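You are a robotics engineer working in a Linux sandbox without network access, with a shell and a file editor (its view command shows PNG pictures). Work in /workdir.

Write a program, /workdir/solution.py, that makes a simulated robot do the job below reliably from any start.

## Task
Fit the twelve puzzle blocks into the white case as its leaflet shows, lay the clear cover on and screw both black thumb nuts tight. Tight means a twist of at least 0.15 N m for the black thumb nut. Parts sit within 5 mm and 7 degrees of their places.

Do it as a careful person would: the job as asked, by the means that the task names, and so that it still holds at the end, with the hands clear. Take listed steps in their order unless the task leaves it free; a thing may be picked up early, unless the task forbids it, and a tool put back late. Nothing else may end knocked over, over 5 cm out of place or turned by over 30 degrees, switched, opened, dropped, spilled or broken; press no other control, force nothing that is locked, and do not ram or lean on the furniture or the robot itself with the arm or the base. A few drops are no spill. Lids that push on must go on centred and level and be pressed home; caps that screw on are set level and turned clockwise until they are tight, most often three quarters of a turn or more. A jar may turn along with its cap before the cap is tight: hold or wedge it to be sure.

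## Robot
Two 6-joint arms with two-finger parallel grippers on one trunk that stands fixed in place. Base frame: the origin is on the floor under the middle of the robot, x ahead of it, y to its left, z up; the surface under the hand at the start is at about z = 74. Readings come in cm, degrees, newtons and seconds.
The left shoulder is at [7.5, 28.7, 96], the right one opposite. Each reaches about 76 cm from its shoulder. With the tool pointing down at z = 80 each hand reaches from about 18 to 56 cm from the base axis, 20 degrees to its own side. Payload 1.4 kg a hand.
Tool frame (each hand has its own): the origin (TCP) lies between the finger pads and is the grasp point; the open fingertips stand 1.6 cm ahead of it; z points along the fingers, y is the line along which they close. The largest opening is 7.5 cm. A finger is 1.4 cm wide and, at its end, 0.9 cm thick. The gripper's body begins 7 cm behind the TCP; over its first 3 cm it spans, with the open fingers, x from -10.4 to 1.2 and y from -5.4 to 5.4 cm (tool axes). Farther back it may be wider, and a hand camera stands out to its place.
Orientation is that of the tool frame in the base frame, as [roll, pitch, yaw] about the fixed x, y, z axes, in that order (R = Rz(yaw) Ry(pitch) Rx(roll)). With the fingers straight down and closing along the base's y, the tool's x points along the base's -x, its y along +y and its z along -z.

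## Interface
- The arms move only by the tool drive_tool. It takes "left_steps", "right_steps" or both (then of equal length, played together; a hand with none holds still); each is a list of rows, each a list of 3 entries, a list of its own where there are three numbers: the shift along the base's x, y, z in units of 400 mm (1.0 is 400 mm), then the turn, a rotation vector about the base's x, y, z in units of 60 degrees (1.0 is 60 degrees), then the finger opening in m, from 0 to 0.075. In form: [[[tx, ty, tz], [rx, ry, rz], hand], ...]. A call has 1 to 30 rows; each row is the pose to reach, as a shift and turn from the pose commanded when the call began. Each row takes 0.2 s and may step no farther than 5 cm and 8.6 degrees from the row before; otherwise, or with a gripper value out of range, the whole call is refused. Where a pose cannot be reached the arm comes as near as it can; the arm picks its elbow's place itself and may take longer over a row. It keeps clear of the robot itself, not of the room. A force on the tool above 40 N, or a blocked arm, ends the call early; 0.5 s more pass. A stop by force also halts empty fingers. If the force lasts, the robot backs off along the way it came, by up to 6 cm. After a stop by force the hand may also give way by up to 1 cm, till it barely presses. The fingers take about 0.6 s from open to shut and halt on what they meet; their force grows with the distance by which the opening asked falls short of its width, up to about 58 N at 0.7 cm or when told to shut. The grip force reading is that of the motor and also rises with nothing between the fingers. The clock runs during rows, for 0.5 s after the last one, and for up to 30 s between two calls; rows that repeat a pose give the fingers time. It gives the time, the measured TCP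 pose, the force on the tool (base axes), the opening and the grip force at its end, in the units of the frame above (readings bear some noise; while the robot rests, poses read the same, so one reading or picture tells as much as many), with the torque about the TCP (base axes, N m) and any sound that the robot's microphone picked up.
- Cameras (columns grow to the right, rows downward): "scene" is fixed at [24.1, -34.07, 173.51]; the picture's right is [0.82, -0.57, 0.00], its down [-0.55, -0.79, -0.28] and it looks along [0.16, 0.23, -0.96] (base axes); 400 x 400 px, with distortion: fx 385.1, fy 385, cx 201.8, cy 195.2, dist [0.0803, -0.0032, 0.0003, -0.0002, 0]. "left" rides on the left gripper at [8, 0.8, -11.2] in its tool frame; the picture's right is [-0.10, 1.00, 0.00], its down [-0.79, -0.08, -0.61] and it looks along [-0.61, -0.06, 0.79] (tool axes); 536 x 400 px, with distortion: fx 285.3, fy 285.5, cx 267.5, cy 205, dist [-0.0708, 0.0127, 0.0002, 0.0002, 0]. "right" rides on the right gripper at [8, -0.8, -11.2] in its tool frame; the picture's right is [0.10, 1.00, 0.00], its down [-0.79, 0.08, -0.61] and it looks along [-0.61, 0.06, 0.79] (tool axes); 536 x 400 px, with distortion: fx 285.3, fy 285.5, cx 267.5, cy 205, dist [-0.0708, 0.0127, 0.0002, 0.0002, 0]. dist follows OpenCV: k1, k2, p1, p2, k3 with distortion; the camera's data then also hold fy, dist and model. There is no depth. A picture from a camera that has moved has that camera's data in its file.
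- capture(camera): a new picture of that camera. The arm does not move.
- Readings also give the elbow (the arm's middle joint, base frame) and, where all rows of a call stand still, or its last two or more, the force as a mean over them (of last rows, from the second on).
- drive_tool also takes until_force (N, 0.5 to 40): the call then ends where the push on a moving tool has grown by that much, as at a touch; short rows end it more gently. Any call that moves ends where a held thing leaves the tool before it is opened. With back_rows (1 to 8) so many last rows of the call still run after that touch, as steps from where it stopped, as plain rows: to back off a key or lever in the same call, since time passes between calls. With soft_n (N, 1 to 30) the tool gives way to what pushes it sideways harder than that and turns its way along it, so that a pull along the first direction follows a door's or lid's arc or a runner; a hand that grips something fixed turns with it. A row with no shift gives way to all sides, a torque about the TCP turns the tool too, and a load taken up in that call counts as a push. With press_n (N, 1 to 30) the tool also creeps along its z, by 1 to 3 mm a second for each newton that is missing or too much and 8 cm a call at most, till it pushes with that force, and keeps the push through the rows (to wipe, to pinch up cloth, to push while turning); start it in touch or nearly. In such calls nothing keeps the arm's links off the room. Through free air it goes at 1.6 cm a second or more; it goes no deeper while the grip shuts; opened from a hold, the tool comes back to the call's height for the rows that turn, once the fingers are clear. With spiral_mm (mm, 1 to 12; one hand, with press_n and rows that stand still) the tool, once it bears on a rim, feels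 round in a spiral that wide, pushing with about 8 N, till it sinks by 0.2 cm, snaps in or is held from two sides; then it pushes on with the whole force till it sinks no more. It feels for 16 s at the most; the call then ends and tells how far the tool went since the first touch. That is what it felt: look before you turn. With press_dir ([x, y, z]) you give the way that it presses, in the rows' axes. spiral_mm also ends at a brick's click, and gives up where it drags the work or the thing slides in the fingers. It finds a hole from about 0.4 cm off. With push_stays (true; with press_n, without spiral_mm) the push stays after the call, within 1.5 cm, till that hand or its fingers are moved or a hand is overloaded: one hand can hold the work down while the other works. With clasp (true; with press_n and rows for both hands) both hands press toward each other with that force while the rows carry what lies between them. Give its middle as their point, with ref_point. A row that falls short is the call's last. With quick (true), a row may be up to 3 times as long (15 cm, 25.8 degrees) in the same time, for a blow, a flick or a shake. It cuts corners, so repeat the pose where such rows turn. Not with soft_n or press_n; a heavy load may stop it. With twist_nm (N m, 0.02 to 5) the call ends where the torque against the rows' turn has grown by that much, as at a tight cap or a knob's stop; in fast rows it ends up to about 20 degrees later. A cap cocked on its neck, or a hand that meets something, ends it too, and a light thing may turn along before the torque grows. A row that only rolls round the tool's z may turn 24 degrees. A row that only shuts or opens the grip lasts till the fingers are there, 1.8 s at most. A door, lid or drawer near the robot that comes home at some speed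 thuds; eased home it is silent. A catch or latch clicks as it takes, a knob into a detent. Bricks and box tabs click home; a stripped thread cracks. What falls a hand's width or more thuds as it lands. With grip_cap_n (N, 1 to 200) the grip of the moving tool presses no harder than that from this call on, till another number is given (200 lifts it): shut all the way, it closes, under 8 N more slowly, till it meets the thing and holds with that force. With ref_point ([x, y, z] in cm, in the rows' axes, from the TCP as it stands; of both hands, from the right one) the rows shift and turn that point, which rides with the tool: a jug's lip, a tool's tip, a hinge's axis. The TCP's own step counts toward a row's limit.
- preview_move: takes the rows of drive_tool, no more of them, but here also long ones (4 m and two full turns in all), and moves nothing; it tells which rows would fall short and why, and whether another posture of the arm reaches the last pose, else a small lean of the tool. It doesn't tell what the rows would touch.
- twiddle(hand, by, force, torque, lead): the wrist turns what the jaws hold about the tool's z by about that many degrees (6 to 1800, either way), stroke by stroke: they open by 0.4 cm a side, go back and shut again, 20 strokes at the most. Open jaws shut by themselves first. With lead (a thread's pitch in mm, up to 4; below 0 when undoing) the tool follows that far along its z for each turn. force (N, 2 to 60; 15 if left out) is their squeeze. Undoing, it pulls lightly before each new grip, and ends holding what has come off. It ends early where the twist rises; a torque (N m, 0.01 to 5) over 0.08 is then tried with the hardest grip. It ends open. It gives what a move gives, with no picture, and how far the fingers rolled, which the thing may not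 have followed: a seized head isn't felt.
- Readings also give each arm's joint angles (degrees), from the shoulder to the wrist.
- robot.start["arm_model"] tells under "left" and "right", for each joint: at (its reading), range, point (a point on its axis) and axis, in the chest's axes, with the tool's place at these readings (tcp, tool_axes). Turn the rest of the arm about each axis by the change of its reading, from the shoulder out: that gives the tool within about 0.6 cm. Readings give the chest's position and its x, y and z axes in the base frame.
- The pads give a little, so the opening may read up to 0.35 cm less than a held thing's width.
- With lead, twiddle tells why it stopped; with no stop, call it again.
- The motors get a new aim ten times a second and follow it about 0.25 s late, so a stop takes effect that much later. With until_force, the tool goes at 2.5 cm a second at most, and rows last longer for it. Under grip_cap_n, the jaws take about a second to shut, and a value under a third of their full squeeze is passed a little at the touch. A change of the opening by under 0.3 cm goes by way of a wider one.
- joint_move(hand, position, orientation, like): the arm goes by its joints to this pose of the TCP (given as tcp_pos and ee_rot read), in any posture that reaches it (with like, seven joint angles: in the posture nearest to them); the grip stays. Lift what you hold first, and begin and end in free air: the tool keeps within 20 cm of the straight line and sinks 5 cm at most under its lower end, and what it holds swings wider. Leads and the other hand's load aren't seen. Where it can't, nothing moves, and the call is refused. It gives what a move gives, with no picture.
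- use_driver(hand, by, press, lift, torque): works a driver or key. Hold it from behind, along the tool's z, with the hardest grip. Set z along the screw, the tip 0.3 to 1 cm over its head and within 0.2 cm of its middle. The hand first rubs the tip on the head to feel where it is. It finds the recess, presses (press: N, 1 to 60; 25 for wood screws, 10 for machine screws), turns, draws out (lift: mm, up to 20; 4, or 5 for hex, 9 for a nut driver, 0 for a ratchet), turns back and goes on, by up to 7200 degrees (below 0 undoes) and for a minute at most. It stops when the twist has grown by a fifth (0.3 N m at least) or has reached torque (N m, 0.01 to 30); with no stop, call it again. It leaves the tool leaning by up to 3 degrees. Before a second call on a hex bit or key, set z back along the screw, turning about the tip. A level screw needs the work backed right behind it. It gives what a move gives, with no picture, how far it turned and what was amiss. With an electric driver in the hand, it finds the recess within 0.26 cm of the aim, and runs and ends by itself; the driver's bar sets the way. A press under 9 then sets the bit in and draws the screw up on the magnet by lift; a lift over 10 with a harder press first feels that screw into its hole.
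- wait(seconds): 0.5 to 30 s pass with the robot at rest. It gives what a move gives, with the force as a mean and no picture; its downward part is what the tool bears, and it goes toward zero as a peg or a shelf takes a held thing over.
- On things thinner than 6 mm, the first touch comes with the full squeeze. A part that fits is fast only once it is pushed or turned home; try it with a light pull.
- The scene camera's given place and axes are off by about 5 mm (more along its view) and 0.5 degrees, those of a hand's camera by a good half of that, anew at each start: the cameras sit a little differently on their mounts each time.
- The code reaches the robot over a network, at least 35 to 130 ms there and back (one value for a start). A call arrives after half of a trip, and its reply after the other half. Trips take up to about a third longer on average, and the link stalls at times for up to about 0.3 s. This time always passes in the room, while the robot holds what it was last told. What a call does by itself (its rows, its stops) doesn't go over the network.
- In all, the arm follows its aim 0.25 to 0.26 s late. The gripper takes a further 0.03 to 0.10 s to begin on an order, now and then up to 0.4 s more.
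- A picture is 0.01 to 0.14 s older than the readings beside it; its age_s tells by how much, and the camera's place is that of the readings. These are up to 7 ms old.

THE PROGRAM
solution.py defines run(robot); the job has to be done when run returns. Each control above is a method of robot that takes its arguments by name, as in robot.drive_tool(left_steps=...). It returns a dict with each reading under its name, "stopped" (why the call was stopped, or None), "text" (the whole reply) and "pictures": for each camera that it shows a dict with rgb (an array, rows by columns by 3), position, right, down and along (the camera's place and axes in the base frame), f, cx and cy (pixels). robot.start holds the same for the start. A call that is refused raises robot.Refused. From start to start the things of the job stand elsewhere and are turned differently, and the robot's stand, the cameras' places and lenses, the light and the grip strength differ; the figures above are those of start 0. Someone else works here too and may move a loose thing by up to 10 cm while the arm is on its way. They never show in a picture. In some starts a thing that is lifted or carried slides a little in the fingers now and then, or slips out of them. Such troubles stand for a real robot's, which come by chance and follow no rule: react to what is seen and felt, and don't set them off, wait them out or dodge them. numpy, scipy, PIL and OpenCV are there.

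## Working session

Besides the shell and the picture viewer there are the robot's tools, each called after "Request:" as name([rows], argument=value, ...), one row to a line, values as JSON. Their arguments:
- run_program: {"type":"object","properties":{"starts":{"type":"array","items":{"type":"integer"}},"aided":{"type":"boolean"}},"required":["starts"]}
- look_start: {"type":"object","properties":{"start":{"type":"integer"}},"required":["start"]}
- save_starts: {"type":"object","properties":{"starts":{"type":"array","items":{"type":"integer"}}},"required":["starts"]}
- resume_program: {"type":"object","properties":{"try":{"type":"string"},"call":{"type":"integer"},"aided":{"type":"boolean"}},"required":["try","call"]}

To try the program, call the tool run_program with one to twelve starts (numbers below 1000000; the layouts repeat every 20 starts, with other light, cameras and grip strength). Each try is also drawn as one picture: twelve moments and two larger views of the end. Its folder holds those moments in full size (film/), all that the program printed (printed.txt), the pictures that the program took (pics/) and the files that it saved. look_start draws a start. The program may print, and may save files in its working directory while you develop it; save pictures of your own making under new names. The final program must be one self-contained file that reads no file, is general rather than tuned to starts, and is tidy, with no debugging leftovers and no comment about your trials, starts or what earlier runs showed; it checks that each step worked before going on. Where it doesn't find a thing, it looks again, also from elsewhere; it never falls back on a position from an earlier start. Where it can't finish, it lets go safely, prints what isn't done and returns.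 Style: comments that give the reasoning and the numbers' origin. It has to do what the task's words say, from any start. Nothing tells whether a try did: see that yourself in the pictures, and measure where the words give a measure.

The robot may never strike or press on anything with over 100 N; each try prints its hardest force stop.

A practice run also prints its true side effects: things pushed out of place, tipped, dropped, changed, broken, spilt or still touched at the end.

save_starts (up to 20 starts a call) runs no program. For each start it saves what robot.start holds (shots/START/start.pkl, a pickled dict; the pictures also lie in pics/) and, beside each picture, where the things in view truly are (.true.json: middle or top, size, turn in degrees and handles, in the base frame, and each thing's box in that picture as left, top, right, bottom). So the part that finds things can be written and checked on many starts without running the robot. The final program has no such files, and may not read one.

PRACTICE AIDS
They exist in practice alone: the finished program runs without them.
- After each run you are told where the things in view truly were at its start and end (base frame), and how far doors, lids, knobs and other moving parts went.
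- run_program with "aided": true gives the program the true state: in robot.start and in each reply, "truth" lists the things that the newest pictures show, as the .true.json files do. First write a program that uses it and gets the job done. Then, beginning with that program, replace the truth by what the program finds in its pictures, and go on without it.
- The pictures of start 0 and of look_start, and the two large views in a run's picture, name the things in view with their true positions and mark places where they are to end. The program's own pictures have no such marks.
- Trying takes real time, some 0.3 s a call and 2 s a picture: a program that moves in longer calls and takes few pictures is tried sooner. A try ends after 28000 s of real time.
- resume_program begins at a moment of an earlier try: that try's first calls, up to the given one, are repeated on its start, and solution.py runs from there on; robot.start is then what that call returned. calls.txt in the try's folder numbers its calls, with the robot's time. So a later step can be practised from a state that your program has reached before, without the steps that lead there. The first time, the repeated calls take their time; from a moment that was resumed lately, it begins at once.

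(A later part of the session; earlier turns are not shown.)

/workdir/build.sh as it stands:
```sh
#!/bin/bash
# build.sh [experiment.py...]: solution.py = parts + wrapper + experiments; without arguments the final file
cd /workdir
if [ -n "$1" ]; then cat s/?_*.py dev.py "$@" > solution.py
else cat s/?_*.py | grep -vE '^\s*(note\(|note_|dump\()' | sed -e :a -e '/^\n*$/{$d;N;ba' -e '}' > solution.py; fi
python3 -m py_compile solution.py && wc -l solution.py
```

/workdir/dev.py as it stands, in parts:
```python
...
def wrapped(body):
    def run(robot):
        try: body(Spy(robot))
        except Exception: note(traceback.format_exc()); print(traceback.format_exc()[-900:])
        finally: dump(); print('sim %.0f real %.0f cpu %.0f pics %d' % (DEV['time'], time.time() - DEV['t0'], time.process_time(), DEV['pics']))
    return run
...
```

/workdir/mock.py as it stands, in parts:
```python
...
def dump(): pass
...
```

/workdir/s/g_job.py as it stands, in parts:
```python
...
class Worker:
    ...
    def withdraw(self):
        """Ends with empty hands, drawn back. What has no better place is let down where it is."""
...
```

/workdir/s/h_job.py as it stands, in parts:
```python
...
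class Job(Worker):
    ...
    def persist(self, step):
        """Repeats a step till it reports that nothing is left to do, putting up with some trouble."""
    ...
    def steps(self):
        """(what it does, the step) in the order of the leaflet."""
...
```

```bash
cd /workdir; cat s/d_world.py
```

```text
# ------------------------------------------------------------------------ what is known, and how well

class Thing:
    def __init__(self, name, shape, slot):
        self.name, self.shape, self.slot = name, shape, slot
        self.local = None       # pose in the base frame or, while it is held, in the tool frame
        self.holder = None
        self.sure = False       # it was where expected in the last picture that should show it
        self.flat = True        # known to lie level on what carries it
        self.fallen = False     # it may have toppled, and has yet to be examined
        self.in_case = False

    @property
    def pose(self):
        return self.holder.pose @ self.local if self.holder else self.local

    @property
    def toppled(self):
        return isinstance(self.shape, Block) and lean(self.pose) > 60


class World:
    """Kalman filter over the errors of both arms and the poses of all things."""

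    def __init__(self, arms):
        self.arms = arms
        shapes = {**BLOCKS, 'case': CASE, 'cover': COVER, 'first nut': NUT, 'second nut': NUT}
        n = len(Arm.SPREAD)
        for i, arm in enumerate(arms):
            arm.slot = slice(i * n, (i + 1) * n)
        self.things = {name: Thing(name, shape, slice(2 * n + 6 * i, 2 * n + 6 * i + 6))
                       for i, (name, shape) in enumerate(shapes.items())}
        self.case, self.cover = self.things['case'], self.things['cover']
        self.nuts = [thing for thing in self.things.values() if thing.shape is NUT]
        self.leaflet = self.bench = None
        self.P = np.diag(np.concatenate([Arm.SPREAD] * 2 + [np.zeros(6)] * len(shapes)) ** 2)

    def known(self):
        return [thing for thing in self.things.values() if thing.local is not None]

    def fixtures(self):
        if self.bench is None:
            return []
        leaning = pose(ry(LEAFLET_LEAN), 0)
        return [(LEAFLET, self.leaflet @ leaning), (NEXT_LEAFLET, self.bench @ leaning),
                (ROOM, self.bench)]

    def solids(self, without):
        """(shape, pose) of all that lies on the bench, but for some things."""
        return [(shape, thing.local) for thing in self.known() if thing not in without and not thing.holder
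                for shape in ([COVER, COVER_PLATE] if thing.shape is COVER else [thing.shape])]

    def resting(self, thing, T):
        """A pose, raised or lowered till the thing rests on what is under it by more than 3 mm."""
        points = apply(T, np.vstack([footprint(thing.shape), thing.shape.corners]))
        ground = np.full(len(points), TABLE)
        for shape, place in self.solids([thing]):
            if distance(place, T) < shape.radius + 11 * (thing is self.cover) + 6 and lean(place) < 30:
                local, (low, high) = apply(inverse(place), points)[:, None], shape.boxes.swapaxes(0, 1)
                over = ((local > low + 0.3) & (local < high - 0.3))[..., :2].all(2)
                ground = np.maximum(ground, (over * (place[2, 3] + high[:, 2])).max(1))
        return shifted(T, (ground - points[:, 2]).max() * UP)

    def change(self, x):
        for arm in self.arms:
            arm.errors += x[arm.slot]
        for thing in self.known():
            thing.local = nudged(thing.local, x[thing.slot])

    def reset(self, thing, local, shift, turn, flat=True):
        """Starts a thing afresh at a pose that is good to about that shift and turn."""
        thing.local, thing.flat = local, flat
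        self.P[thing.slot], self.P[:, thing.slot] = 0, 0
        self.disturb(thing, shift, turn)

    def refind(self, thing, local):
        """Starts a thing afresh where a search has found it. Fallen or at the case, it may lean."""
        if thing.holder:
            self.reset(thing, local, 0.2, 5, flat=False)
        elif thing is self.case:
            for other in self.loose():
                if other.in_case:
                    other.local = local @ inverse(thing.local) @ other.local
            thing.local = local
            self.disturb(thing, 3, 15)
        elif self.near_case(local[:3, 3]) or not thing.flat:
            self.reset(thing, local, 0.7, 10, flat=False)
            thing.fallen = isinstance(thing.shape, Block)
        else:
            self.reset(thing, local, 3, 15)

    def let_fall(self, thing, T):
        """Starts a thing afresh that has left the hand's control near a pose."""
        thing.holder, thing.sure, thing.fallen = None, False, True
        thing.in_case = self.near_case(T[:3, 3], 0)
        self.reset(thing, self.resting(thing, level(*T[:3, 3], heading(T))), 3, 20, flat=False)

    def put_in_case(self, thing, height, shift, turn, flat=False):
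        """Starts a thing afresh, level at a height in the case, whose errors it then shares."""
        place = level(*thing.pose[:2, 3], TABLE + height, heading(thing.pose))
        thing.holder, thing.in_case = None, True
        self.reset(thing, place, 0, 0, flat)
        link = self.carried(thing)
        self.P[thing.slot] = link @ self.P[self.case.slot]
        self.P[:, thing.slot] = self.P[:, self.case.slot] @ link.T
        self.disturb(thing, shift, turn)

    def screwed(self, nut, depth):
        """A nut has been turned by as much as takes it that far down, if it has followed."""
        nut.local = shifted(nut.local, -depth * UP)
        self.P[nut.slot, nut.slot][2, 2] += depth ** 2

    def carried(self, thing):
        """How a twist of the case moves a thing in it."""
        link = np.eye(6)
        link[:3, 3:] = np.cross((thing.local - self.case.local)[:3, 3], np.eye(3))
        return link

    def freedom(self, thing):
        """The ways in which a thing can move, as columns of twists over the whole state."""
        G = np.zeros((len(self.P), 6))
        G[thing.slot] = np.eye(6)
        if thing is self.case:
            for other in self.known():
                if other.in_case and not other.holder:
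                    G[other.slot] = self.carried(other)
        return G * ([1, 1, 0, 0, 0, not thing.shape.is_round] if thing.flat else 1)

    def disturb(self, thing, shift, turn):
        G = self.freedom(thing) * np.repeat([shift, np.radians(turn)], 3)
        self.P += G @ G.T

    def arm_moved(self, arm, q):
        """What the arm's error model misses stays the same only over some 15 degrees of travel."""
        kept = 0.9 * np.exp(-np.linalg.norm(q - arm.q_seen) / 15)
        arm.q_seen = q
        rest = slice(arm.slot.stop - 6, arm.slot.stop)
        arm.errors[-6:] *= kept
        self.P[rest] *= kept
        self.P[:, rest] *= kept
        self.P[rest, rest] += np.diag((1 - kept ** 2) * Arm.SPREAD[-6:] ** 2)

    def take_survey(self, views):
        """First goes by the things' patches of colour alone, which is good to a few pixels.

        Edges are far better, but with the arms still unknown they would be taken for one another.
        """
        for view in views:
            self.arm_moved(view.arm, view.q)
            fit = Fit(self, view)
            fit.take_finds(self.search(view, fit), rough=True)
            fit.commit()
        self.P *= 4
        for view in views:
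            self.observe(view)

    def observe(self, view):
        """Takes in a picture by its edges, and searches it for things that are not in their places."""
        arm = view.arm
        self.arm_moved(arm, view.q)
        fit = Fit(self, view)
        fit.follow_edges((8, 5, 3, 2))
        # When most things seem to have moved, it is the arm that is not where it was thought.
        missed = [thing for thing in fit.missed if thing.sure and not thing.holder]
        if len(missed) > max(1, len([thing for thing in fit.confirmed if not thing.holder])):
            self.P[arm.slot, arm.slot] += np.diag(0.3 * Arm.SPREAD) ** 2
            fit.confirmed, fit.missed, fit.x[:] = [], self.loose(), 0
            fit = self.try_finds(fit, self.search(view, fit), rough=True)
        found = self.search(view, fit)
        for thing in fit.missed:
            if thing.holder:
                found[thing] = self.search_in_hand(view, fit, thing)
        if found:
            fit = self.try_finds(fit, found)
        fit.commit()

    def try_finds(self, fit, found, rough=False):
        """The fit with those finds that the edges bear out."""
        P, before = self.P.copy(), {thing: (thing.local, thing.flat) for thing in self.things.values()}
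        while True:
            trial = Fit(self, fit.view)
            trial.x[:] = fit.x
            trial.take_finds(found, rough)
            trial.follow_edges((10, 7, 5, 3, 2))
            wrong = [thing for thing in trial.fresh if thing not in trial.confirmed]
            if not wrong:
                return trial
            self.P = P.copy()
            for thing, (local, flat) in before.items():
                thing.local, thing.flat = local, flat
            found = {thing: T for thing, T in found.items() if thing not in wrong}

    def loose(self):
        return [thing for thing in self.things.values() if not thing.holder]

    def near_case(self, point, beyond=3.0):
        return self.bench is not None and (
            np.abs(apply(inverse(self.case.local), point))[:2] < CASE.high[:2] + beyond).all()

    def within_bench(self, point):
        if self.bench is None:
            return 15 < point[0] < 85 and abs(point[1]) < 55
        x, y, _ = point - self.bench[:3, 3]
        return -38 < x < 17 and abs(y) < 40 and not (x > 1 and abs(point[1] - self.leaflet[1, 3]) < 20)

    def search(self, view, fit):
        """Looks all over a picture for unconfirmed things; gives a rough pose for each that is there."""
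        camera, best = fit.camera(), {}
        # A thing that is trusted to be elsewhere needs a clear match, and is not sought in the case.
        # So do the black ones, as dark corners of the room score up to 0.8.
        wanted = {thing: 0.81 if fit.trusts(thing) or thing.shape.colour == BLACK and not thing.in_case
                  else 0.55 if thing is self.case else 0.68
                  for thing in self.loose() if thing not in fit.confirmed
                  and not (fit.trusts(thing) and (thing.in_case or thing.shape.colour > BLUE))}
        for colour in {thing.shape.colour for thing in wanted}:
            likeness = fit.unexplained(colour)
            shapes = list(dict.fromkeys(thing.shape for thing in self.loose()
                                        if thing.shape.colour == colour and thing not in fit.confirmed))
            if colour == WHITE:
                hits = [match(view, camera, likeness, shapes, np.array([38, 0, TABLE]), 24, 0.4)]
            else:
                # Part of the handle would pass for a nut, so black patches count only whole.
                hits = [match(view, camera, likeness, shapes, np.r_[middle[:2], TABLE + height], 2, 0.2)
                        for middle, area in blobs(view, camera, likeness > 0, TABLE + 1, colour == BLACK)
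                        if 4 < area < 60 and self.within_bench(middle)
                        for height in ((0, FLOOR, BOSS) if self.near_case(middle) else (0,))]
            for score, shape, T in sorted(hits, key=lambda hit: -hit[0]):
                owners = [t for t in wanted if t.shape is shape and t not in best and score > wanted[t]]
                if owners and all(distance(other, T) > 2.3 for other in best.values()):
                    best[min(owners, key=lambda t: 6 if t.local is None else distance(t.local, T))] = T
        return best

    def search_fallen(self, thing, sights):
        """The pose at which a thing best fills its patches in some (view, camera, likeness), or None.

        It may lie on top of others or lean on them, and a block may have toppled.
        """
        shape = thing.shape

        def score(T, transform=np.asarray):
            return sum(view.cover(transform(likeness), shape, inverse(camera) @ T)
                       for view, camera, likeness in sights)

        def placed(T, sight):
            # Whatever height it rests at, it has to stay on the same line of sight.
            return self.resting(thing, shifted(T, sight * (self.resting(thing, T) - T)[2, 3] / sight[2]))

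        def refined(T, tries):
            def moved(twist):
                return self.resting(thing, nudged(T, twist))
            # An outline hardly shows a small lean, so each degree of it has to gain some pixels.
            return moved(climb(lambda twist: score(moved(twist)) - 300 * np.linalg.norm(twist[3:5]),
                               np.zeros(6), [0.3, 0.3, 0, 0.1, 0.1, 0.1], tries))

        starts = []
        for stance in [level(0, 0, 0, yaw) @ stance for stance in shape.stances for yaw in (0, 180)]:
            hits = [(match(view, camera, likeness, [shape], middle - 1.5 * UP, 2.5, 0.2, stance)[2], camera)
                    for view, camera, likeness in sights
                    for middle, area in blobs(view, camera, likeness > 0, TABLE + 1.5, False)
                    if 3 < area < 60 and np.linalg.norm(middle - thing.local[:3, 3]) < 14]
            # Upright, it is also tried leaning each way by 25 degrees.
            for tilt in [(0, 0), *circle(0.44, 4)] if stance[2, 2] == 1 else [(0, 0)]:
                poses = [placed(nudged(T, np.r_[0, 0, 0, tilt, 0]), (camera - T)[:3, 3])
                         for T, camera in hits]
                starts += sorted(poses, key=score)[-1:]
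        if not starts:
            return None
        better = [refined(T, 200) for T in sorted(starts, key=score)[-8:]]
        note('stances', [(round(lean(T)), round(score(T))) for T in sorted(better, key=score)])
        best = max((refined(T, 500) for T in sorted(better, key=score)[-3:]), key=score)
        # A pose that the edges bear out is finer than an outline can tell, so it wins a near tie.
        if thing.sure and score(thing.local) > 0.96 * score(best):
            best = thing.local
        note('fallen', thing.name, best[:3, 3], 'lean %.0f' % lean(best), best[:2, 2], score(best), score(best, np.abs))
        return best if score(best) > max(0.6 * score(best, np.abs), 300) else None

    @staticmethod
    def search_in_hand(view, fit, thing):
        """A rough pose for a thing that has slid or swung between the pads."""
        likeness, to_camera = fit.unexplained(thing.shape.colour), inverse(view.arm.mount)

        def slid(slide):
            x, z, swing, turn = slide
            turned = shifted(thing.local @ level(0, 0, 0, turn), -TIP * UP)
            return pose(ry(swing), (x, 0, z + TIP)) @ turned

        return slid(climb(lambda slide: view.cover(likeness, thing.shape, to_camera @ slid(slide)),
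                          np.zeros(4), [0.5, 0.3, 15, 8], 800))


class Fit:
    """The update of the filter by one picture: x is the change to the state, found by iterating."""

    def __init__(self, world, view):
        self.world, self.view, self.arm = world, view, view.arm
        self.x = np.zeros(len(world.P))
        self.confirmed, self.missed, self.fresh = [], [], []
        self.solution = None

    def tool(self, step=0):
        return self.arm.true_pose(self.view.q, self.arm.errors + self.x[self.arm.slot] + step)

    def camera(self):
        return self.tool() @ self.arm.mount

    def in_camera(self, thing, camera):
        frame = self.arm.mount if thing.holder else camera
        return inverse(frame) @ nudged(thing.local, self.x[thing.slot])

    def bodies(self):
        """The things that may be in the picture, and their poses in the camera's frame."""
        camera, near = self.camera(), {}
        for thing in self.world.known():
            if thing.holder in (None, self.arm):
                T = self.in_camera(thing, camera)
                room = T[2, 3] + 2 * thing.shape.radius + 3 * (thing.shape is COVER) * thing.shape.radius
                if abs(T[0, 3]) < 1.1 * room and abs(T[1, 3]) < 0.8 * room and T[2, 3] < 65:
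                    near[thing] = T
        return near

    def solve(self, near, body, place, normal, offset, weight, scale):
        """One Gauss-Newton step on offsets in the picture that are good to about scale pixels."""
        world, arm = self.world, self.arm
        tool = self.tool()
        camera = tool @ arm.mount
        g = self.view.gradients(place, normal) @ camera[:3, :3].T
        lever = place @ camera[:3, :3].T
        by_errors = np.array([gap(camera, self.tool(step) @ arm.mount) * 1e4
                              for step in np.eye(len(arm.errors)) * 1e-4]).T
        J = np.zeros((len(g), len(self.x)))
        J[:, arm.slot] = -np.c_[g, np.cross(lever, g)] @ by_errors
        for i, (thing, T) in enumerate(near.items()):
            own = body == i
            axes = tool[:3, :3] if thing.holder else np.eye(3)
            moment = np.cross(lever[own] - camera[:3, :3] @ T[:3, 3], g[own])
            J[own, thing.slot] = np.c_[g[own] @ axes, moment @ axes]
            if thing.holder:
                J[own, arm.slot] = 0
        # Any thing may have been bumped or have slid in the fingers. Each is first allowed a jump;
        # that allowance then shrinks to the jump that the edges really ask for, mostly to nothing.
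        G = np.hstack([world.freedom(thing) * np.repeat([1, 1 / thing.shape.radius], 3)
                       for thing in near])
        jump = np.full(len(near), 0.3)
        used = np.nonzero(J.any(0))[0]
        J, target, residual = J[:, used], offset + J @ self.x, offset
        for i in range(7):
            w = weight / (0.6 * scale) ** 2 / (1 + (residual / (scale * (0.8 if i < 2 else 0.4))) ** 2) ** 2
            H, spread = J.T @ (w[:, None] * J), np.repeat(jump ** 2, 6)
            P = world.P + (G * spread) @ G.T
            gain = np.linalg.inv(np.eye(len(used)) + H @ P[np.ix_(used, used)])
            pull = gain @ (J.T @ (w * target))
            self.x = P[:, used] @ pull
            residual = target - J @ self.x[used]
            jump = np.sqrt(0.01 ** 2 + ((spread * (pull @ G[used])).reshape(-1, 6) ** 2).sum(1) / 2)
        self.solution = P - P[:, used] @ gain @ H @ P[used]
        return residual

    def trusts(self, thing):
        return thing in self.confirmed or thing.sure and thing not in self.missed

    def unexplained(self, colour):
        """The likeness to a colour, with the trusted things of that colour blanked out."""
        likeness = self.view.likeness(colour)
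        likeness[self.view.silhouette([apply(T, hull) for thing, T in self.bodies().items()
                                       if thing.shape.colour == colour and self.trusts(thing)
                                       for hull in thing.shape.hulls], 3)] = 0
        return likeness

    def sight_of(self, thing):
        """(view, camera, likeness) for a thing, which others may hide or, by their colour, mimic."""
        likeness = self.view.likeness(thing.shape.colour)
        for other, T in self.bodies().items():
            if other is not thing and (other.sure or other.in_case):
                hulls = other.shape.hulls[other is self.world.case:]        # its floor hides nothing
                alike = other.shape.colour == thing.shape.colour
                over = self.view.silhouette([apply(T, hull) for hull in hulls], 2 * alike)
                likeness[over] = likeness[over].clip(0, not alike)
        return self.view, self.camera(), likeness

    def take_finds(self, found, rough=False):
        """Brings the state to where a search has found things. Rough: rather by moving the arm."""
        world, camera, again = self.world, self.camera(), {}
        for thing, T in found.items():
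            if not thing.holder:
                like = -90 if thing.local is None else heading(thing.local)
                turn = like - heading(T)
                T = T @ level(0, 0, 0, turn if thing.shape.is_round else
                              turn - wrap(turn, thing.shape.period))
                again[thing] = inverse(camera) @ T
            if not (rough and thing.local is not None and distance(T, thing.local) < 10
                    and angle_between(T, thing.local) < 30):
                self.fresh.append(thing)
                world.refind(thing, T)
                self.x[thing.slot] = 0
        if not rough or not again:
            return
        # The corners of each find are drawn to the pixels at which they were found.
        corners = [np.repeat(grid(*np.c_[t.shape.low, t.shape.high]).reshape(-1, 3), 2, 0) for t in again]
        goal = np.vstack([self.view.project(apply(T, c)) for T, c in zip(again.values(), corners)])
        body, normal = np.repeat(np.arange(len(again)), 16), np.tile(np.eye(2), (8 * len(again), 1))
        for scale in 80, 30, 15, 15:
            camera = self.camera()
            near = {thing: self.in_camera(thing, camera) for thing in again}
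            place = np.vstack([apply(T, c) for T, c in zip(near.values(), corners)])
            offset = ((goal - self.view.project(place)) * normal).sum(1)
            self.solve(near, body, place, normal, offset, np.full(len(body), (scale / 15) ** 2), scale)

    def follow_edges(self, reaches):
        """Fits all edges, seeking ever nearer, and sorts the things into confirmed and missed."""
        self.missed = []
        for reach in reaches:
            near = self.bodies()
            if not near:
                return
            camera = self.camera()
            edges = Edges(self.view, [(thing.shape, T) for thing, T in near.items()],
                          [(shape, inverse(camera) @ T) for shape, T in self.world.fixtures()[:2]],
                          camera[2, :3], reach)
            if not len(edges.body):
                return
            data = edges.body, edges.place, edges.normal, edges.offset
            residual = self.solve(near, *data, edges.weight, reach)
        good = (edges.weight > 0) & (np.abs(residual) < 1.5)
        self.confirmed = []
        note_support = self.support = {}
        for i, thing in enumerate(near):
            own = (edges.body == i) & edges.telling
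            if own.sum() >= 10:
                note_support[thing] = good[own].mean(), own.sum()
                expected = thing not in self.fresh and (thing.sure or thing.holder or thing.in_case)
                needed = 0.6 if expected or thing is self.world.case else 0.75
                # A toppled block turns its shaded faces up and its rounded edges to the camera.
                needed -= 0.2 * (expected and thing.toppled)
                # Under the cover, the inner edges of the case are dimmed.
                needed -= 0.1 * (expected and thing is self.world.case and self.world.cover.in_case)
                (self.confirmed if good[own].mean() > needed else self.missed).append(thing)
        doubtful = [i for i, thing in enumerate(near) if thing not in self.confirmed]
        weight = edges.weight * ~np.isin(edges.body, doubtful)
        if weight.any():
            edges.offset[:] = residual
            self.solve(near, *data, weight, reach)
        else:
            self.x[:], self.solution = 0, None

    def commit(self):
        world = self.world
        if self.solution is not None:
            world.P = (self.solution + self.solution.T) / 2
            world.change(self.x)
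        for thing in self.confirmed:
            thing.sure = True
        for thing in self.missed:
            thing.sure = False
        for thing in self.fresh:
            thing.in_case = (thing is not world.case and not thing.holder
                             and world.near_case(thing.local[:3, 3], 0))
```

```bash
cd /workdir; ls runs/037_start171 | head; cat runs/037_start171/printed.txt | head -40; wc -l runs/037_start171/calls.txt; sed -n 1,3p runs/037_start171/calls.txt | cut -c1-300; cat dev.py; cat x/full.py; cat mkstate.py | head -40
```

```text
calls.txt
film
film.png
pics
printed.txt
solution.py
Held up, as the I is not where it was.
Held up, as the right arm fell short.
Held up, as the right arm fell short.
Held up, as the right arm fell short.
Held up, as the right arm fell short.
Held up, as the right arm fell short.
Held up, as the right arm fell short.
Held up, as the right arm fell short.
Held up, as the right arm fell short.
Held up, as the right arm fell short.
Held up, as the right arm fell short.
Held up, as the right arm fell short.
Held up, as the right arm fell short.
Held up, as the right arm fell short.
Held up, as the right arm fell short.
Held up, as the right arm fell short.
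Held up, as the right arm fell short.
Held up, as the right arm fell short.
Held up, as the right arm fell short.
Held up, as the right arm fell short.
Giving up, as a step kept failing. Not done: fit the I; fit the P; fit the V; fit the Y; fit the X; fit the L; fit the Z; fit the F; fit the T; fit the U; fit the N; fit the W; lay the cover on; screw the first nut tight; screw the second nut tight.
Withdrawing is held up, as the right arm fell short.
268 runs/037_start171/calls.txt
1 0.1 s capture
2 0.2 s capture
3 2.2 s drive_tool
# ---- development wrapper (not part of the final program)
import pickle, time, traceback, copy, sys
np.set_printoptions(precision=2, suppress=True, linewidth=200)
DEV = dict(log=[], pics=0, t0=time.time(), job=None, lines=[], time=0, truth=None)
def note(*a):
    DEV['lines'].append('%6.1f #%d p%d ' % (DEV['time'], DEV.get('calls', 0), DEV['pics']) + ' '.join(str(x) for x in a))
class Spy:
    def __init__(s, robot):
        s.r = robot; s.start = robot.start; s.Refused = robot.Refused
    def __getattr__(s, name):
        def call(**kw):
            o = getattr(s.r, name)(**kw)
            DEV['calls'] = DEV.get('calls', 0) + 1
            DEV['time'] = o.get('time', DEV['time'])
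            if name == 'capture': DEV['pics'] += 1
            if o.get('truth'): DEV['truth'] = o['truth']
            e = {k: v for k, v in o.items() if k != 'pictures'}
            if o.get('pictures'): e['pictures'] = {c: {k: v for k, v in p.items() if k != 'rgb'} for c, p in o['pictures'].items()}
            DEV['log'].append(dict(kind='call', n=DEV['calls'], pic=DEV['pics'], name=name, kw=kw, o=e))
            if o.get('stopped'): note('STOPPED', name, o['stopped'])
            return o
        return call
def snapshot(w):
    return dict(P=w.P.astype(np.float32), leaflet=w.leaflet, bench=w.bench,
                arms=[{k: copy.deepcopy(v) for k, v in vars(a).items() if k != 'robot'} for a in w.arms],
                things={n: dict({k: copy.deepcopy(v) for k, v in vars(t).items() if k not in ('shape', 'holder', 'seen_in', 'grasp')}, holder=t.holder and t.holder.side) for n, t in w.things.items()})
_vinit = View.__init__
def vinit(s, picture, arm):
    _vinit(s, picture, arm); s.n = DEV['pics']
View.__init__ = vinit
_commit = Fit.commit
def commit(s):
    DEV['txt'] = ' '.join('%s%s%d/%d' % (t.name[:2], '*' if t in s.fresh else ':', a * 100, n) for t, (a, n) in getattr(s, 'support', {}).items())
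    _commit(s)
Fit.commit = commit
_observe = World.observe
def observe(w, view, *a, **k):
    before = snapshot(w); t = time.process_time(); r = _observe(w, view, *a, **k)
    DEV['log'].append(dict(kind='look', n=view.n, side=view.arm.side, q=view.q, opening=view.opening, args=(a, k), before=before, after=dict(snapshot(w), P=None)))
    note('look', view.n, view.arm.side[0], a or k or '', '%.1fs' % (time.process_time() - t), DEV['txt'])
    return r
World.observe = observe
def dump():
    pickle.dump(DEV['log'], open('log.pkl', 'wb')); open('notes.txt', 'w').write('\n'.join(DEV['lines']) + '\n')
def wrapped(body):
    def run(robot):
        try: body(Spy(robot))
        except Exception: note(traceback.format_exc()); print(traceback.format_exc()[-900:])
        finally: dump(); print('sim %.0f real %.0f cpu %.0f pics %d' % (DEV['time'], time.time() - DEV['t0'], time.process_time(), DEV['pics']))
    return run
def twist_off(self, thing, goal):
    twist = gap(goal, inverse(self.case.local) @ thing.pose)
    return np.r_[10 * twist[:3], np.degrees(twist[3:])]
Job.twist_off = twist_off
run = wrapped(run)
"""mkstate.py RUN PIC -> x/state.py (restore(robot) gives the job as it was just before that look); prints the call to resume at."""
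import sys,zlib,base64
from lg import *
r=Run(sys.argv[1]);n=int(sys.argv[2]);e=[e for e in r.looks if e['n']==n][0]
s=base64.b64encode(zlib.compress(pickle.dumps((e['before'],e['side'])))).decode()
open('x/state.py','w').write('''import zlib, base64
STATE = %r
def restore(robot):
    snap, side = pickle.loads(zlib.decompress(base64.b64decode(STATE)))
    job = Job(robot); w = job.world
    for arm, d in zip(job.arms, snap['arms']): arm.__dict__.update(d); arm.read(robot.start)
    w.P = snap['P'].astype(float); w.P += 1e-9 * np.diag(np.diag(w.P) > 0); w.leaflet, w.bench = snap['leaflet'], snap['bench']
    for n, d in snap['things'].items():
        w.things[n].__dict__.update(d); w.things[n].holder = {None: None, 'left': job.arms[0], 'right': job.arms[1]}[d['holder']]
    job.active = job.arms[side == 'right']; job.look(job.active)
    return job, job.active
'''%s)
print(os.path.basename(r.dir),'call',r.caps[n-1]['n'])
```

```bash
cd /workdir; cat s/a_geom.py; cat nts.py lg.py mt.py fin.py
```

```text
"""Fit twelve puzzle blocks into their case, lay the cover on and screw down two thumb nuts.

The blocks have 1 mm of play, while the arms' readings are off by up to a centimetre and several
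degrees. So everything is measured with the hand cameras: the edges of known shapes are fitted to
each picture, and one Kalman filter holds both the poses of the things and the errors of the arms.
Each transfer is planned against a collision model, watched, and checked once it is done.

Units are cm, degrees and newtons; only rotation vectors are in radians. A pose is a 4 x 4 matrix.
"""
import collections
import contextlib
import copy
import functools
import itertools

import cv2
import numpy as np
from scipy.ndimage import gaussian_filter1d

TABLE = 74.0                        # height of the bench, from the robot's description
UP = np.array([0.0, 0.0, 1.0])
DOWN = np.diag([-1.0, 1.0, -1.0])   # the tool with its fingers straight down


# ------------------------------------------------------------------------------------ geometry

def rx(angle):
    c, s = np.cos(np.radians(angle)), np.sin(np.radians(angle))
    return np.array([[1, 0, 0], [0, c, -s], [0, s, c]])


def ry(angle):
    c, s = np.cos(np.radians(angle)), np.sin(np.radians(angle))
    return np.array([[c, 0, s], [0, 1, 0], [-s, 0, c]])


def rz(angle):
    c, s = np.cos(np.radians(angle)), np.sin(np.radians(angle))
    return np.array([[c, -s, 0], [s, c, 0], [0, 0, 1]])


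def pose(rotation, position):
    T = np.eye(4)
    T[:3, :3], T[:3, 3] = rotation, position
    return T


def level(x, y, z, yaw=0.0):
    return pose(rz(yaw), (x, y, z))


def tool_at(x, y, z, yaw=0.0, tilt=0.0):
    """A tool pose whose fingers lean from straight down toward a heading."""
    return pose(rz(yaw) @ ry(-tilt) @ DOWN, (x, y, z))


def inverse(T):
    return pose(T[:3, :3].T, -T[:3, 3] @ T[:3, :3])


def apply(T, points):
    return points @ T[:3, :3].T + T[:3, 3]


def shifted(T, shift):
    return pose(T[:3, :3], T[:3, 3] + shift)


def nudged(T, twist):
    """T shifted by twist[:3] and turned about its own origin by twist[3:], in its parent's axes."""
    return pose(cv2.Rodrigues(np.array(twist[3:], float))[0] @ T[:3, :3], T[:3, 3] + twist[:3])


def gap(A, B):
    """The twist that nudges A onto B."""
    R = B[:3, :3] @ A[:3, :3].T
    # OpenCV rounds the tiniest turns to nothing; for those the skew part is exact enough.
    turn = (R - R.T)[[2, 0, 1], [1, 2, 0]] / 2 if R.trace() > 2.9999 else cv2.Rodrigues(R)[0].ravel()
    return np.concatenate([B[:3, 3] - A[:3, 3], turn])


def distance(A, B):
    return np.linalg.norm(A[:3, 3] - B[:3, 3])


def angle_between(A, B):
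    return np.degrees(np.linalg.norm(gap(A, B)[3:]))


def bearing(vector):
    return np.degrees(np.arctan2(vector[1], vector[0]))


def heading(T):
    return bearing(T[:3, 0])


def lean(T):
    return np.degrees(np.arccos(np.clip(T[2, 2], -1, 1)))


def wrap(angle, period=360):
    return (angle + period / 2) % period - period / 2


def unit(vectors):
    return vectors / (np.linalg.norm(vectors, axis=-1, keepdims=True) + 1e-12)


def grid(*axes):
    return np.stack(np.meshgrid(*axes, indexing='ij'), -1).astype(float)


# ---------------------------------------------------------------------------------- kinematics

# Closed form of the chain in robot.start["arm_model"]. The joints are azimuth, shoulder, elbow,
# wrist pitch, wrist yaw and roll. The TCP lies 4.4 cm off the roll axis.
SHOULDERS = {'left': np.array([6.0, 30.0, 96.0]), 'right': np.array([6.0, -30.0, 96.0])}
OFFSET, UPPER_ARM, FOREARM, WRIST, ELBOW_BEND = 2.0, 26.4, 25.224, 7.4, 13.76
TCP_FROM_WRIST = np.array([4.4, 0.0, 16.633])
Q_MIN = np.array([-148.0, -88.0, 20.0, -88.0, -88.0, -118.0])
Q_MAX = np.array([148.0, 118.0, 175.0, 88.0, 88.0, 118.0])


def link_angles(q):
    return np.radians([q[1], q[1] + q[2] - ELBOW_BEND, q[1] + q[2] + q[3]])


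def joint_points(side, q):
    """Where the elbow, the wrist's pitch joint and its yaw joint are."""
    angles, lengths = link_angles(q), np.array([UPPER_ARM, FOREARM, WRIST])
    out, up = OFFSET + np.cumsum(lengths * np.sin(angles)), np.cumsum(lengths * np.cos(angles))
    azimuth = np.radians(q[0])
    return SHOULDERS[side] + np.c_[out * np.cos(azimuth), out * np.sin(azimuth), up]


def forward(side, q):
    R = rz(q[0]) @ ry(q[1] + q[2] + q[3]) @ rx(q[4]) @ rz(q[5])
    return pose(R, joint_points(side, q)[2] + R @ TCP_FROM_WRIST)


def backward(side, T):
    """Joint angles for a tool pose. Beyond reach the elbow comes out straight, under its limit."""
    wrist = T[:3, 3] - T[:3, :3] @ TCP_FROM_WRIST - SHOULDERS[side]
    azimuth = bearing(wrist)
    M = rz(-azimuth) @ T[:3, :3]
    pitch = np.arctan2(M[0, 2], M[2, 2]) % (2 * np.pi)
    out = np.hypot(*wrist[:2]) - OFFSET - WRIST * np.sin(pitch)
    up = wrist[2] - WRIST * np.cos(pitch)
    elbow = np.arccos(np.clip((out ** 2 + up ** 2 - UPPER_ARM ** 2 - FOREARM ** 2)
                              / (2 * UPPER_ARM * FOREARM), -1, 1))
    shoulder = np.arctan2(out, up) - np.arctan2(FOREARM * np.sin(elbow),
                                                UPPER_ARM + FOREARM * np.cos(elbow))
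    shoulder, elbow, pitch = np.degrees([shoulder, elbow, pitch]) + [0, ELBOW_BEND, 0]
    return np.array([azimuth, shoulder, elbow, pitch - shoulder - elbow,
                     np.degrees(np.arcsin(np.clip(-M[1, 2], -1, 1))), bearing([M[1, 1], M[1, 0]])])


def joint_margin(q):
    return np.minimum(q - Q_MIN, Q_MAX - q).min()


def joint_line(side, start, end):
    """Evenly spaced joint angles, about 3 cm or 6 degrees of the tool apart."""
    poses = [forward(side, q) for q in np.linspace(start, end, 5)]
    n = sum(max(distance(a, b) / 3, angle_between(a, b) / 6) for a, b in zip(poses, poses[1:]))
    # The last steps are shorter, or the soft joints would overshoot.
    n = int(n) + 1
    return [start + (end - start) * k / n for k in [*range(1, n), n - 0.4, n - 0.1, n]]


"""nt.py RUN KEY FROM_PIC TO_PIC: compact notes"""
import sys,re,glob
run,key,a,b=sys.argv[1:5];d=sorted(glob.glob('runs/%s_start%s*'%tuple(run.split('_'))),key=len)[0]
out=''
for l in open(d+'/notes.txt'):
    m=re.match(r' *[\d.]+ #(\d+) p(\d+) (.*)',l)
    if not m or not int(a)<=int(m[2])<=int(b): continue
    t=m[3]
    if t.startswith('look'): out+=' %s%s[%s]'%(m[2],t.split()[2],' '.join(x for x in t.split()[4:] if any(x.startswith(k) for k in key.split(',')) or '*' in x))
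    elif t.startswith('lined'): out+=' ~'+t.split()[-1]
    elif not t.startswith('STOPPED'): out+='\n#%s %s'%(m[1],re.sub(r'\s+',' ',t)[:110])
print(out)
"""Offline access to a run's log."""
import sys,pickle,glob,json,os
from PIL import Image
for f in sorted(glob.glob('/workdir/s/?_*.py')): exec(compile(open(f).read(),f,'exec'))
exec(open('/workdir/dbg.py').read())
class Run:
    def __init__(s,name):
        s.dir=sorted(glob.glob('/workdir/runs/%s_start%s*'%tuple(name.split('_'))),key=len)[0];s.log=pickle.load(open(s.dir+'/log.pkl','rb'))
        s.calls=[e for e in s.log if e['kind']=='call'];s.looks=[e for e in s.log if e['kind']=='look']
        s.files=[f for f in sorted(glob.glob(s.dir+'/pics/*.png'),key=lambda f:int(os.path.basename(f).split('_')[0])) if not os.path.basename(f).startswith('000')]
        s.caps=[e for e in s.calls if e['name']=='capture']
    def picture(s,n):
        p=dict(list(s.caps[n-1]['o']['pictures'].values())[0]);p['rgb']=np.array(Image.open(s.files[n-1]).convert('RGB'));return p
    def world(s,snap):
        arms=[]
        for d in snap['arms']:
            a=Arm.__new__(Arm);a.__dict__.update({k:(v.copy() if hasattr(v,'copy') else v) for k,v in d.items()});arms.append(a)
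        w=World(arms);w.leaflet=snap['leaflet'];w.bench=snap.get('bench')
        if snap['P'] is not None: w.P=snap['P'].astype(float)
        for n,d in snap['things'].items():
            w.things[n].__dict__.update(d);w.things[n].holder={None:None,'left':arms[0],'right':arms[1]}[d['holder']]
        return w
    def look(s,n,which='before',k=-1):
        e=[e for e in s.looks if e['n']==n][k];w=s.world(e[which]);a=w.arms[e['side']=='right']
        a.opening=e['opening'];v=View(s.picture(n),a);v.hide_hand();v.n=n;return w,v,e
    def overlay(s,n,scale=2):
        w,v,e=s.look(n,'after');f=Fit(w,v);v.camera=f.camera();v.near=f.bodies();im=np.ascontiguousarray(draw(v,scale))
        cv2.putText(im,str(n),(4,16),0,.55,(255,255,0),2);return im
    def crop(s,n,scale=2,half=(130,110)):
        w,v,e=s.look(n,'after');im=s.overlay(n,scale);u=(v.size-v.project(apply(inverse(v.arm.mount),np.array([0,0,2.5]))))*scale
        h=np.array(half)*scale;im=np.pad(im,((500,500),(500,500),(0,0)));x,y=(u+500).astype(int);im=np.ascontiguousarray(im[y-int(h[1]):y+int(h[1]),x-int(h[0]):x+int(h[0])])
        cv2.putText(im,str(n),(4,16),0,.55,(255,255,0),2);return im
"""mt.py RUN_DIR FROM_S TO_S STEP COLS SCALE: montage of the program's own pictures by time"""
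import sys,glob,os,json,cv2,numpy as np
d=sys.argv[1];a,b,step,cols=map(int,sys.argv[2:6]);sc=float(sys.argv[6])
calls=[l.split() for l in open(d+'/calls.txt')];caps=[(int(c[0]),float(c[1])) for c in calls if c[3]=='capture']
files=[f for f in sorted(glob.glob(d+'/pics/*.png'),key=lambda f:int(os.path.basename(f).split('_')[0])) if not os.path.basename(f).startswith('000')]
print(len(caps),len(files))
ims=[]
for (n,t),f in [x for x in zip(caps,files) if a<=x[0][1]<=b][::step]:
    im=cv2.resize(cv2.imread(f)[::-1,::-1],None,fx=sc,fy=sc,interpolation=cv2.INTER_AREA)
    cv2.putText(im,'%s %.0fs'%(os.path.basename(f)[:5],t),(3,13),0,.45,(0,255,255),1);ims.append(im)
while len(ims)%cols: ims.append(ims[0]*0)
cv2.imwrite('v/a.png',np.vstack([np.hstack(ims[i:i+cols]) for i in range(0,len(ims),cols)]))
"""fin.py RUN STARTS...: for each start the last picture before the cover is fetched and the last one of all"""
import sys,glob,os,json,cv2,numpy as np
ims=[]
for s in sys.argv[2:]:
    d='runs/%s_start%s'%(sys.argv[1],s)
    files=[f for f in sorted(glob.glob(d+'/pics/*.png'),key=lambda f:int(os.path.basename(f).split('_')[0]))]
    def col(f):
        h=cv2.cvtColor(cv2.imread(f),cv2.COLOR_BGR2HSV);return ((h[...,1]>150)&(h[...,2]>70)).sum()
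    best=max(files[-110:-30],key=col)
    for f in best,files[-25],files[-1]:
        im=cv2.imread(f)[::-1,::-1].copy();cv2.putText(im,'%s %s'%(s,os.path.basename(f)),(3,15),0,.55,(0,255,255),1);ims.append(im)
cv2.imwrite('v/a.png',np.vstack([np.hstack(ims[i:i+3]) for i in range(0,len(ims),3)]))
```

```bash
cd /workdir; cat > x/onlyI.py <<'E'
def run(robot):
    job = Job(robot)
    for what, step in list(job.steps())[:3]:
        try: job.persist(step)
        except Trouble as t: print('giving up', t); break
        dump()
    job.withdraw()
run = wrapped(run)
E
./build.sh x/onlyI.py
```

```text
2497 solution.py
```

Request:
run_program(starts=[171,191,211])

```text
start 171: the program ran to its end; ended at 217 s after 91 calls; force stops 0; side effects: none; picture: runs/038_start171/film.png
truly, at the start (base frame, cm): puzzle case middle [38.6, -0.8, 75.9], turned -89.0 degrees; straight puzzle block middle [69.7, 30.4, 74.9], turned -46.0 degrees; squat puzzle block middle [53.4, 16.7, 74.9], turned -3.0 degrees; branched puzzle block middle [55.2, -20.6, 74.9], turned 121.0 degrees; corner puzzle block middle [44.4, -30.9, 74.9], turned 16.0 degrees; elbow puzzle block middle [75.2, -25.5, 74.9], turned -92.0 degrees; cross puzzle block middle [36.5, 22.1, 74.9], turned -55.0 degrees; forked puzzle block middle [39.8, -17.2, 74.9], turned -178.0 degrees; zigzag puzzle block middle [45.8, 17.2, 74.9], turned 99.0 degrees; arch puzzle block middle [36.9, -24.1, 74.9], turned 97.0 degrees; hammer puzzle block middle [47.0, 24.7, 74.9], turned -100.0 degrees; stair puzzle block middle [36.9, 31.8, 74.9], turned -157.0 degrees; stepped puzzle block middle [47.0, -18.1, 74.9], turned 61.0 degrees; window cover middle [53.6, 0.5, 75.1], turned -82.0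 degrees; black thumb nut middle [43.9, 33.5, 74.7], turned 135.0 degrees; brass thumb nut middle [41.5, -38.5, 74.7], turned 0.0 degrees
truly, at the end (base frame, cm): puzzle case middle [38.6, -0.6, 75.9], turned -89.0 degrees; straight puzzle block middle [39.3, 6.5, 75.4], turned 91.0 degrees; squat puzzle block middle [53.4, 16.7, 74.9], turned -3.0 degrees; branched puzzle block middle [55.2, -20.6, 74.9], turned 121.0 degrees; corner puzzle block middle [44.4, -30.9, 74.9], turned 16.0 degrees; elbow puzzle block middle [75.2, -25.5, 74.9], turned -92.0 degrees; cross puzzle block middle [36.5, 22.1, 74.9], turned -55.0 degrees; forked puzzle block middle [39.8, -17.2, 74.9], turned -178.0 degrees; zigzag puzzle block middle [45.8, 17.2, 74.9], turned 99.0 degrees; arch puzzle block middle [36.9, -24.1, 74.9], turned 97.0 degrees; hammer puzzle block middle [47.0, 24.7, 74.9], turned -100.0 degrees; stair puzzle block middle [36.9, 31.8, 74.9], turned -157.0 degrees; stepped puzzle block middle [47.0, -18.1, 74.9], turned 61.0 degrees; window cover middle [53.6, 0.5, 75.1], turned -82.0 degrees; black thumb nut middle [56.6, 26.1, 74.7], turned -98.0 degrees; brass thumb nut middle [41.5, -38.5, 74.7], turned 0.0 degrees
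sim 217 real 237 cpu 71 pics 37

start 191: the program ran to its end; ended at 1541 s after 637 calls; force stops 0; side effects: none; picture: runs/038_start191/film.png
truly, at the start (base frame, cm): puzzle case middle [38.6, -0.8, 75.9], turned -89.0 degrees; straight puzzle block middle [69.7, 30.4, 74.9], turned -46.0 degrees; squat puzzle block middle [53.4, 16.7, 74.9], turned -3.0 degrees; branched puzzle block middle [55.2, -20.6, 74.9], turned 121.0 degrees; corner puzzle block middle [44.4, -30.9, 74.9], turned 16.0 degrees; cross puzzle block middle [36.5, 22.1, 74.9], turned -55.0 degrees; forked puzzle block middle [39.8, -17.2, 74.9], turned -178.0 degrees; zigzag puzzle block middle [45.8, 17.2, 74.9], turned 99.0 degrees; arch puzzle block middle [36.9, -24.1, 74.9], turned 97.0 degrees; hammer puzzle block middle [47.0, 24.7, 74.9], turned -100.0 degrees; stair puzzle block middle [36.9, 31.8, 74.9], turned -157.0 degrees; stepped puzzle block middle [47.0, -18.1, 74.9], turned 61.0 degrees; window cover middle [53.6, 0.5, 75.1], turned -82.0 degrees; black thumb nut middle [56.6, 26.1, 74.7], turned -98.0 degrees; black thumb nut middle [43.9, 33.5, 74.7], turned 135.0 degrees; brass thumb nut middle [41.5, -38.5, 74.7], turned 0.0 degrees
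truly, at the end (base frame, cm): puzzle case middle [38.6, -0.8, 75.9], turned -89.0 degrees; straight puzzle block middle [52.3, -12.5, 74.8], turned 105.0 degrees; branched puzzle block middle [55.0, -22.5, 74.9], turned 126.0 degrees; corner puzzle block middle [44.4, -30.9, 74.9], turned 16.0 degrees; elbow puzzle block middle [75.2, -25.5, 74.9], turned -92.0 degrees; forked puzzle block middle [39.8, -17.2, 74.9], turned -178.0 degrees; arch puzzle block middle [36.9, -24.1, 74.9], turned 97.0 degrees; hammer puzzle block middle [46.5, 25.0, 74.9], turned -94.0 degrees; stair puzzle block middle [36.9, 31.8, 74.9], turned -157.0 degrees; stepped puzzle block middle [47.0, -18.4, 74.9], turned 57.0 degrees; window cover middle [53.5, 0.1, 75.1], turned -82.0 degrees; black thumb nut middle [57.6, 25.8, 74.7], turned -100.0 degrees; black thumb nut middle [43.9, 33.5, 74.7], turned 135.0 degrees; brass thumb nut middle [41.5, -38.5, 74.7], turned 0.0 degrees; clamp bar middle [49.6, -49.0, 74.4], turned -90.0 degrees; valve gasket middle [58.0, -43.0, 75.3], turned -90.0 degrees
Held up, as the left arm fell short.
Held up, as the I could not be brought into a hold that suits its place.
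Held up, as the I could not be brought into a hold that suits its place.
Held up, as the I could not be brought into a hold that suits its place.
giving up a step kept failing
sim 1540 real 1463 cpu 453 pics 240

start 211: the program ran to its end; ended at 203 s after 89 calls; force stops 0; side effects: none; picture: runs/038_start211/film.png
truly, at the start (base frame, cm): puzzle case middle [38.6, -0.8, 75.9], turned -89.0 degrees; straight puzzle block middle [69.7, 30.4, 74.9], turned -46.0 degrees; squat puzzle block middle [53.4, 16.7, 74.9], turned -3.0 degrees; branched puzzle block middle [55.2, -20.6, 74.9], turned 121.0 degrees; corner puzzle block middle [44.4, -30.9, 74.9], turned 16.0 degrees; elbow puzzle block middle [75.2, -25.5, 74.9], turned -92.0 degrees; cross puzzle block middle [36.5, 22.1, 74.9], turned -55.0 degrees; forked puzzle block middle [39.8, -17.2, 74.9], turned -178.0 degrees; zigzag puzzle block middle [45.8, 17.2, 74.9], turned 99.0 degrees; arch puzzle block middle [36.9, -24.1, 74.9], turned 97.0 degrees; hammer puzzle block middle [47.0, 24.7, 74.9], turned -100.0 degrees; stair puzzle block middle [36.9, 31.8, 74.9], turned -157.0 degrees; stepped puzzle block middle [47.0, -18.1, 74.9], turned 61.0 degrees; window cover middle [53.6, 0.5, 75.1], turned -82.0 degrees; black thumb nut middle [56.6, 26.1, 74.7], turned -98.0 degrees; black thumb nut middle [43.9, 33.5, 74.7], turned 135.0 degrees
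truly, at the end (base frame, cm): puzzle case middle [38.6, -0.7, 75.9], turned -89.0 degrees; straight puzzle block middle [39.3, 6.4, 75.4], turned -88.0 degrees; squat puzzle block middle [53.4, 16.7, 74.9], turned -3.0 degrees; branched puzzle block middle [55.2, -20.6, 74.9], turned 121.0 degrees; corner puzzle block middle [44.4, -30.9, 74.9], turned 16.0 degrees; elbow puzzle block middle [75.2, -25.5, 74.9], turned -92.0 degrees; cross puzzle block middle [36.5, 22.1, 74.9], turned -55.0 degrees; forked puzzle block middle [39.8, -17.2, 74.9], turned -178.0 degrees; zigzag puzzle block middle [45.8, 17.2, 74.9], turned 99.0 degrees; arch puzzle block middle [36.9, -24.1, 74.9], turned 97.0 degrees; hammer puzzle block middle [47.0, 24.7, 74.9], turned -100.0 degrees; stepped puzzle block middle [47.0, -18.1, 74.9], turned 61.0 degrees; window cover middle [53.6, 0.5, 75.1], turned -82.0 degrees; black thumb nut middle [56.6, 26.1, 74.7], turned -98.0 degrees; brass thumb nut middle [41.5, -38.5, 74.7], turned 0.0 degrees; clamp bar middle [49.6, -49.0, 74.4], turned -90.0 degrees
sim 203 real 232 cpu 68 pics 37
```

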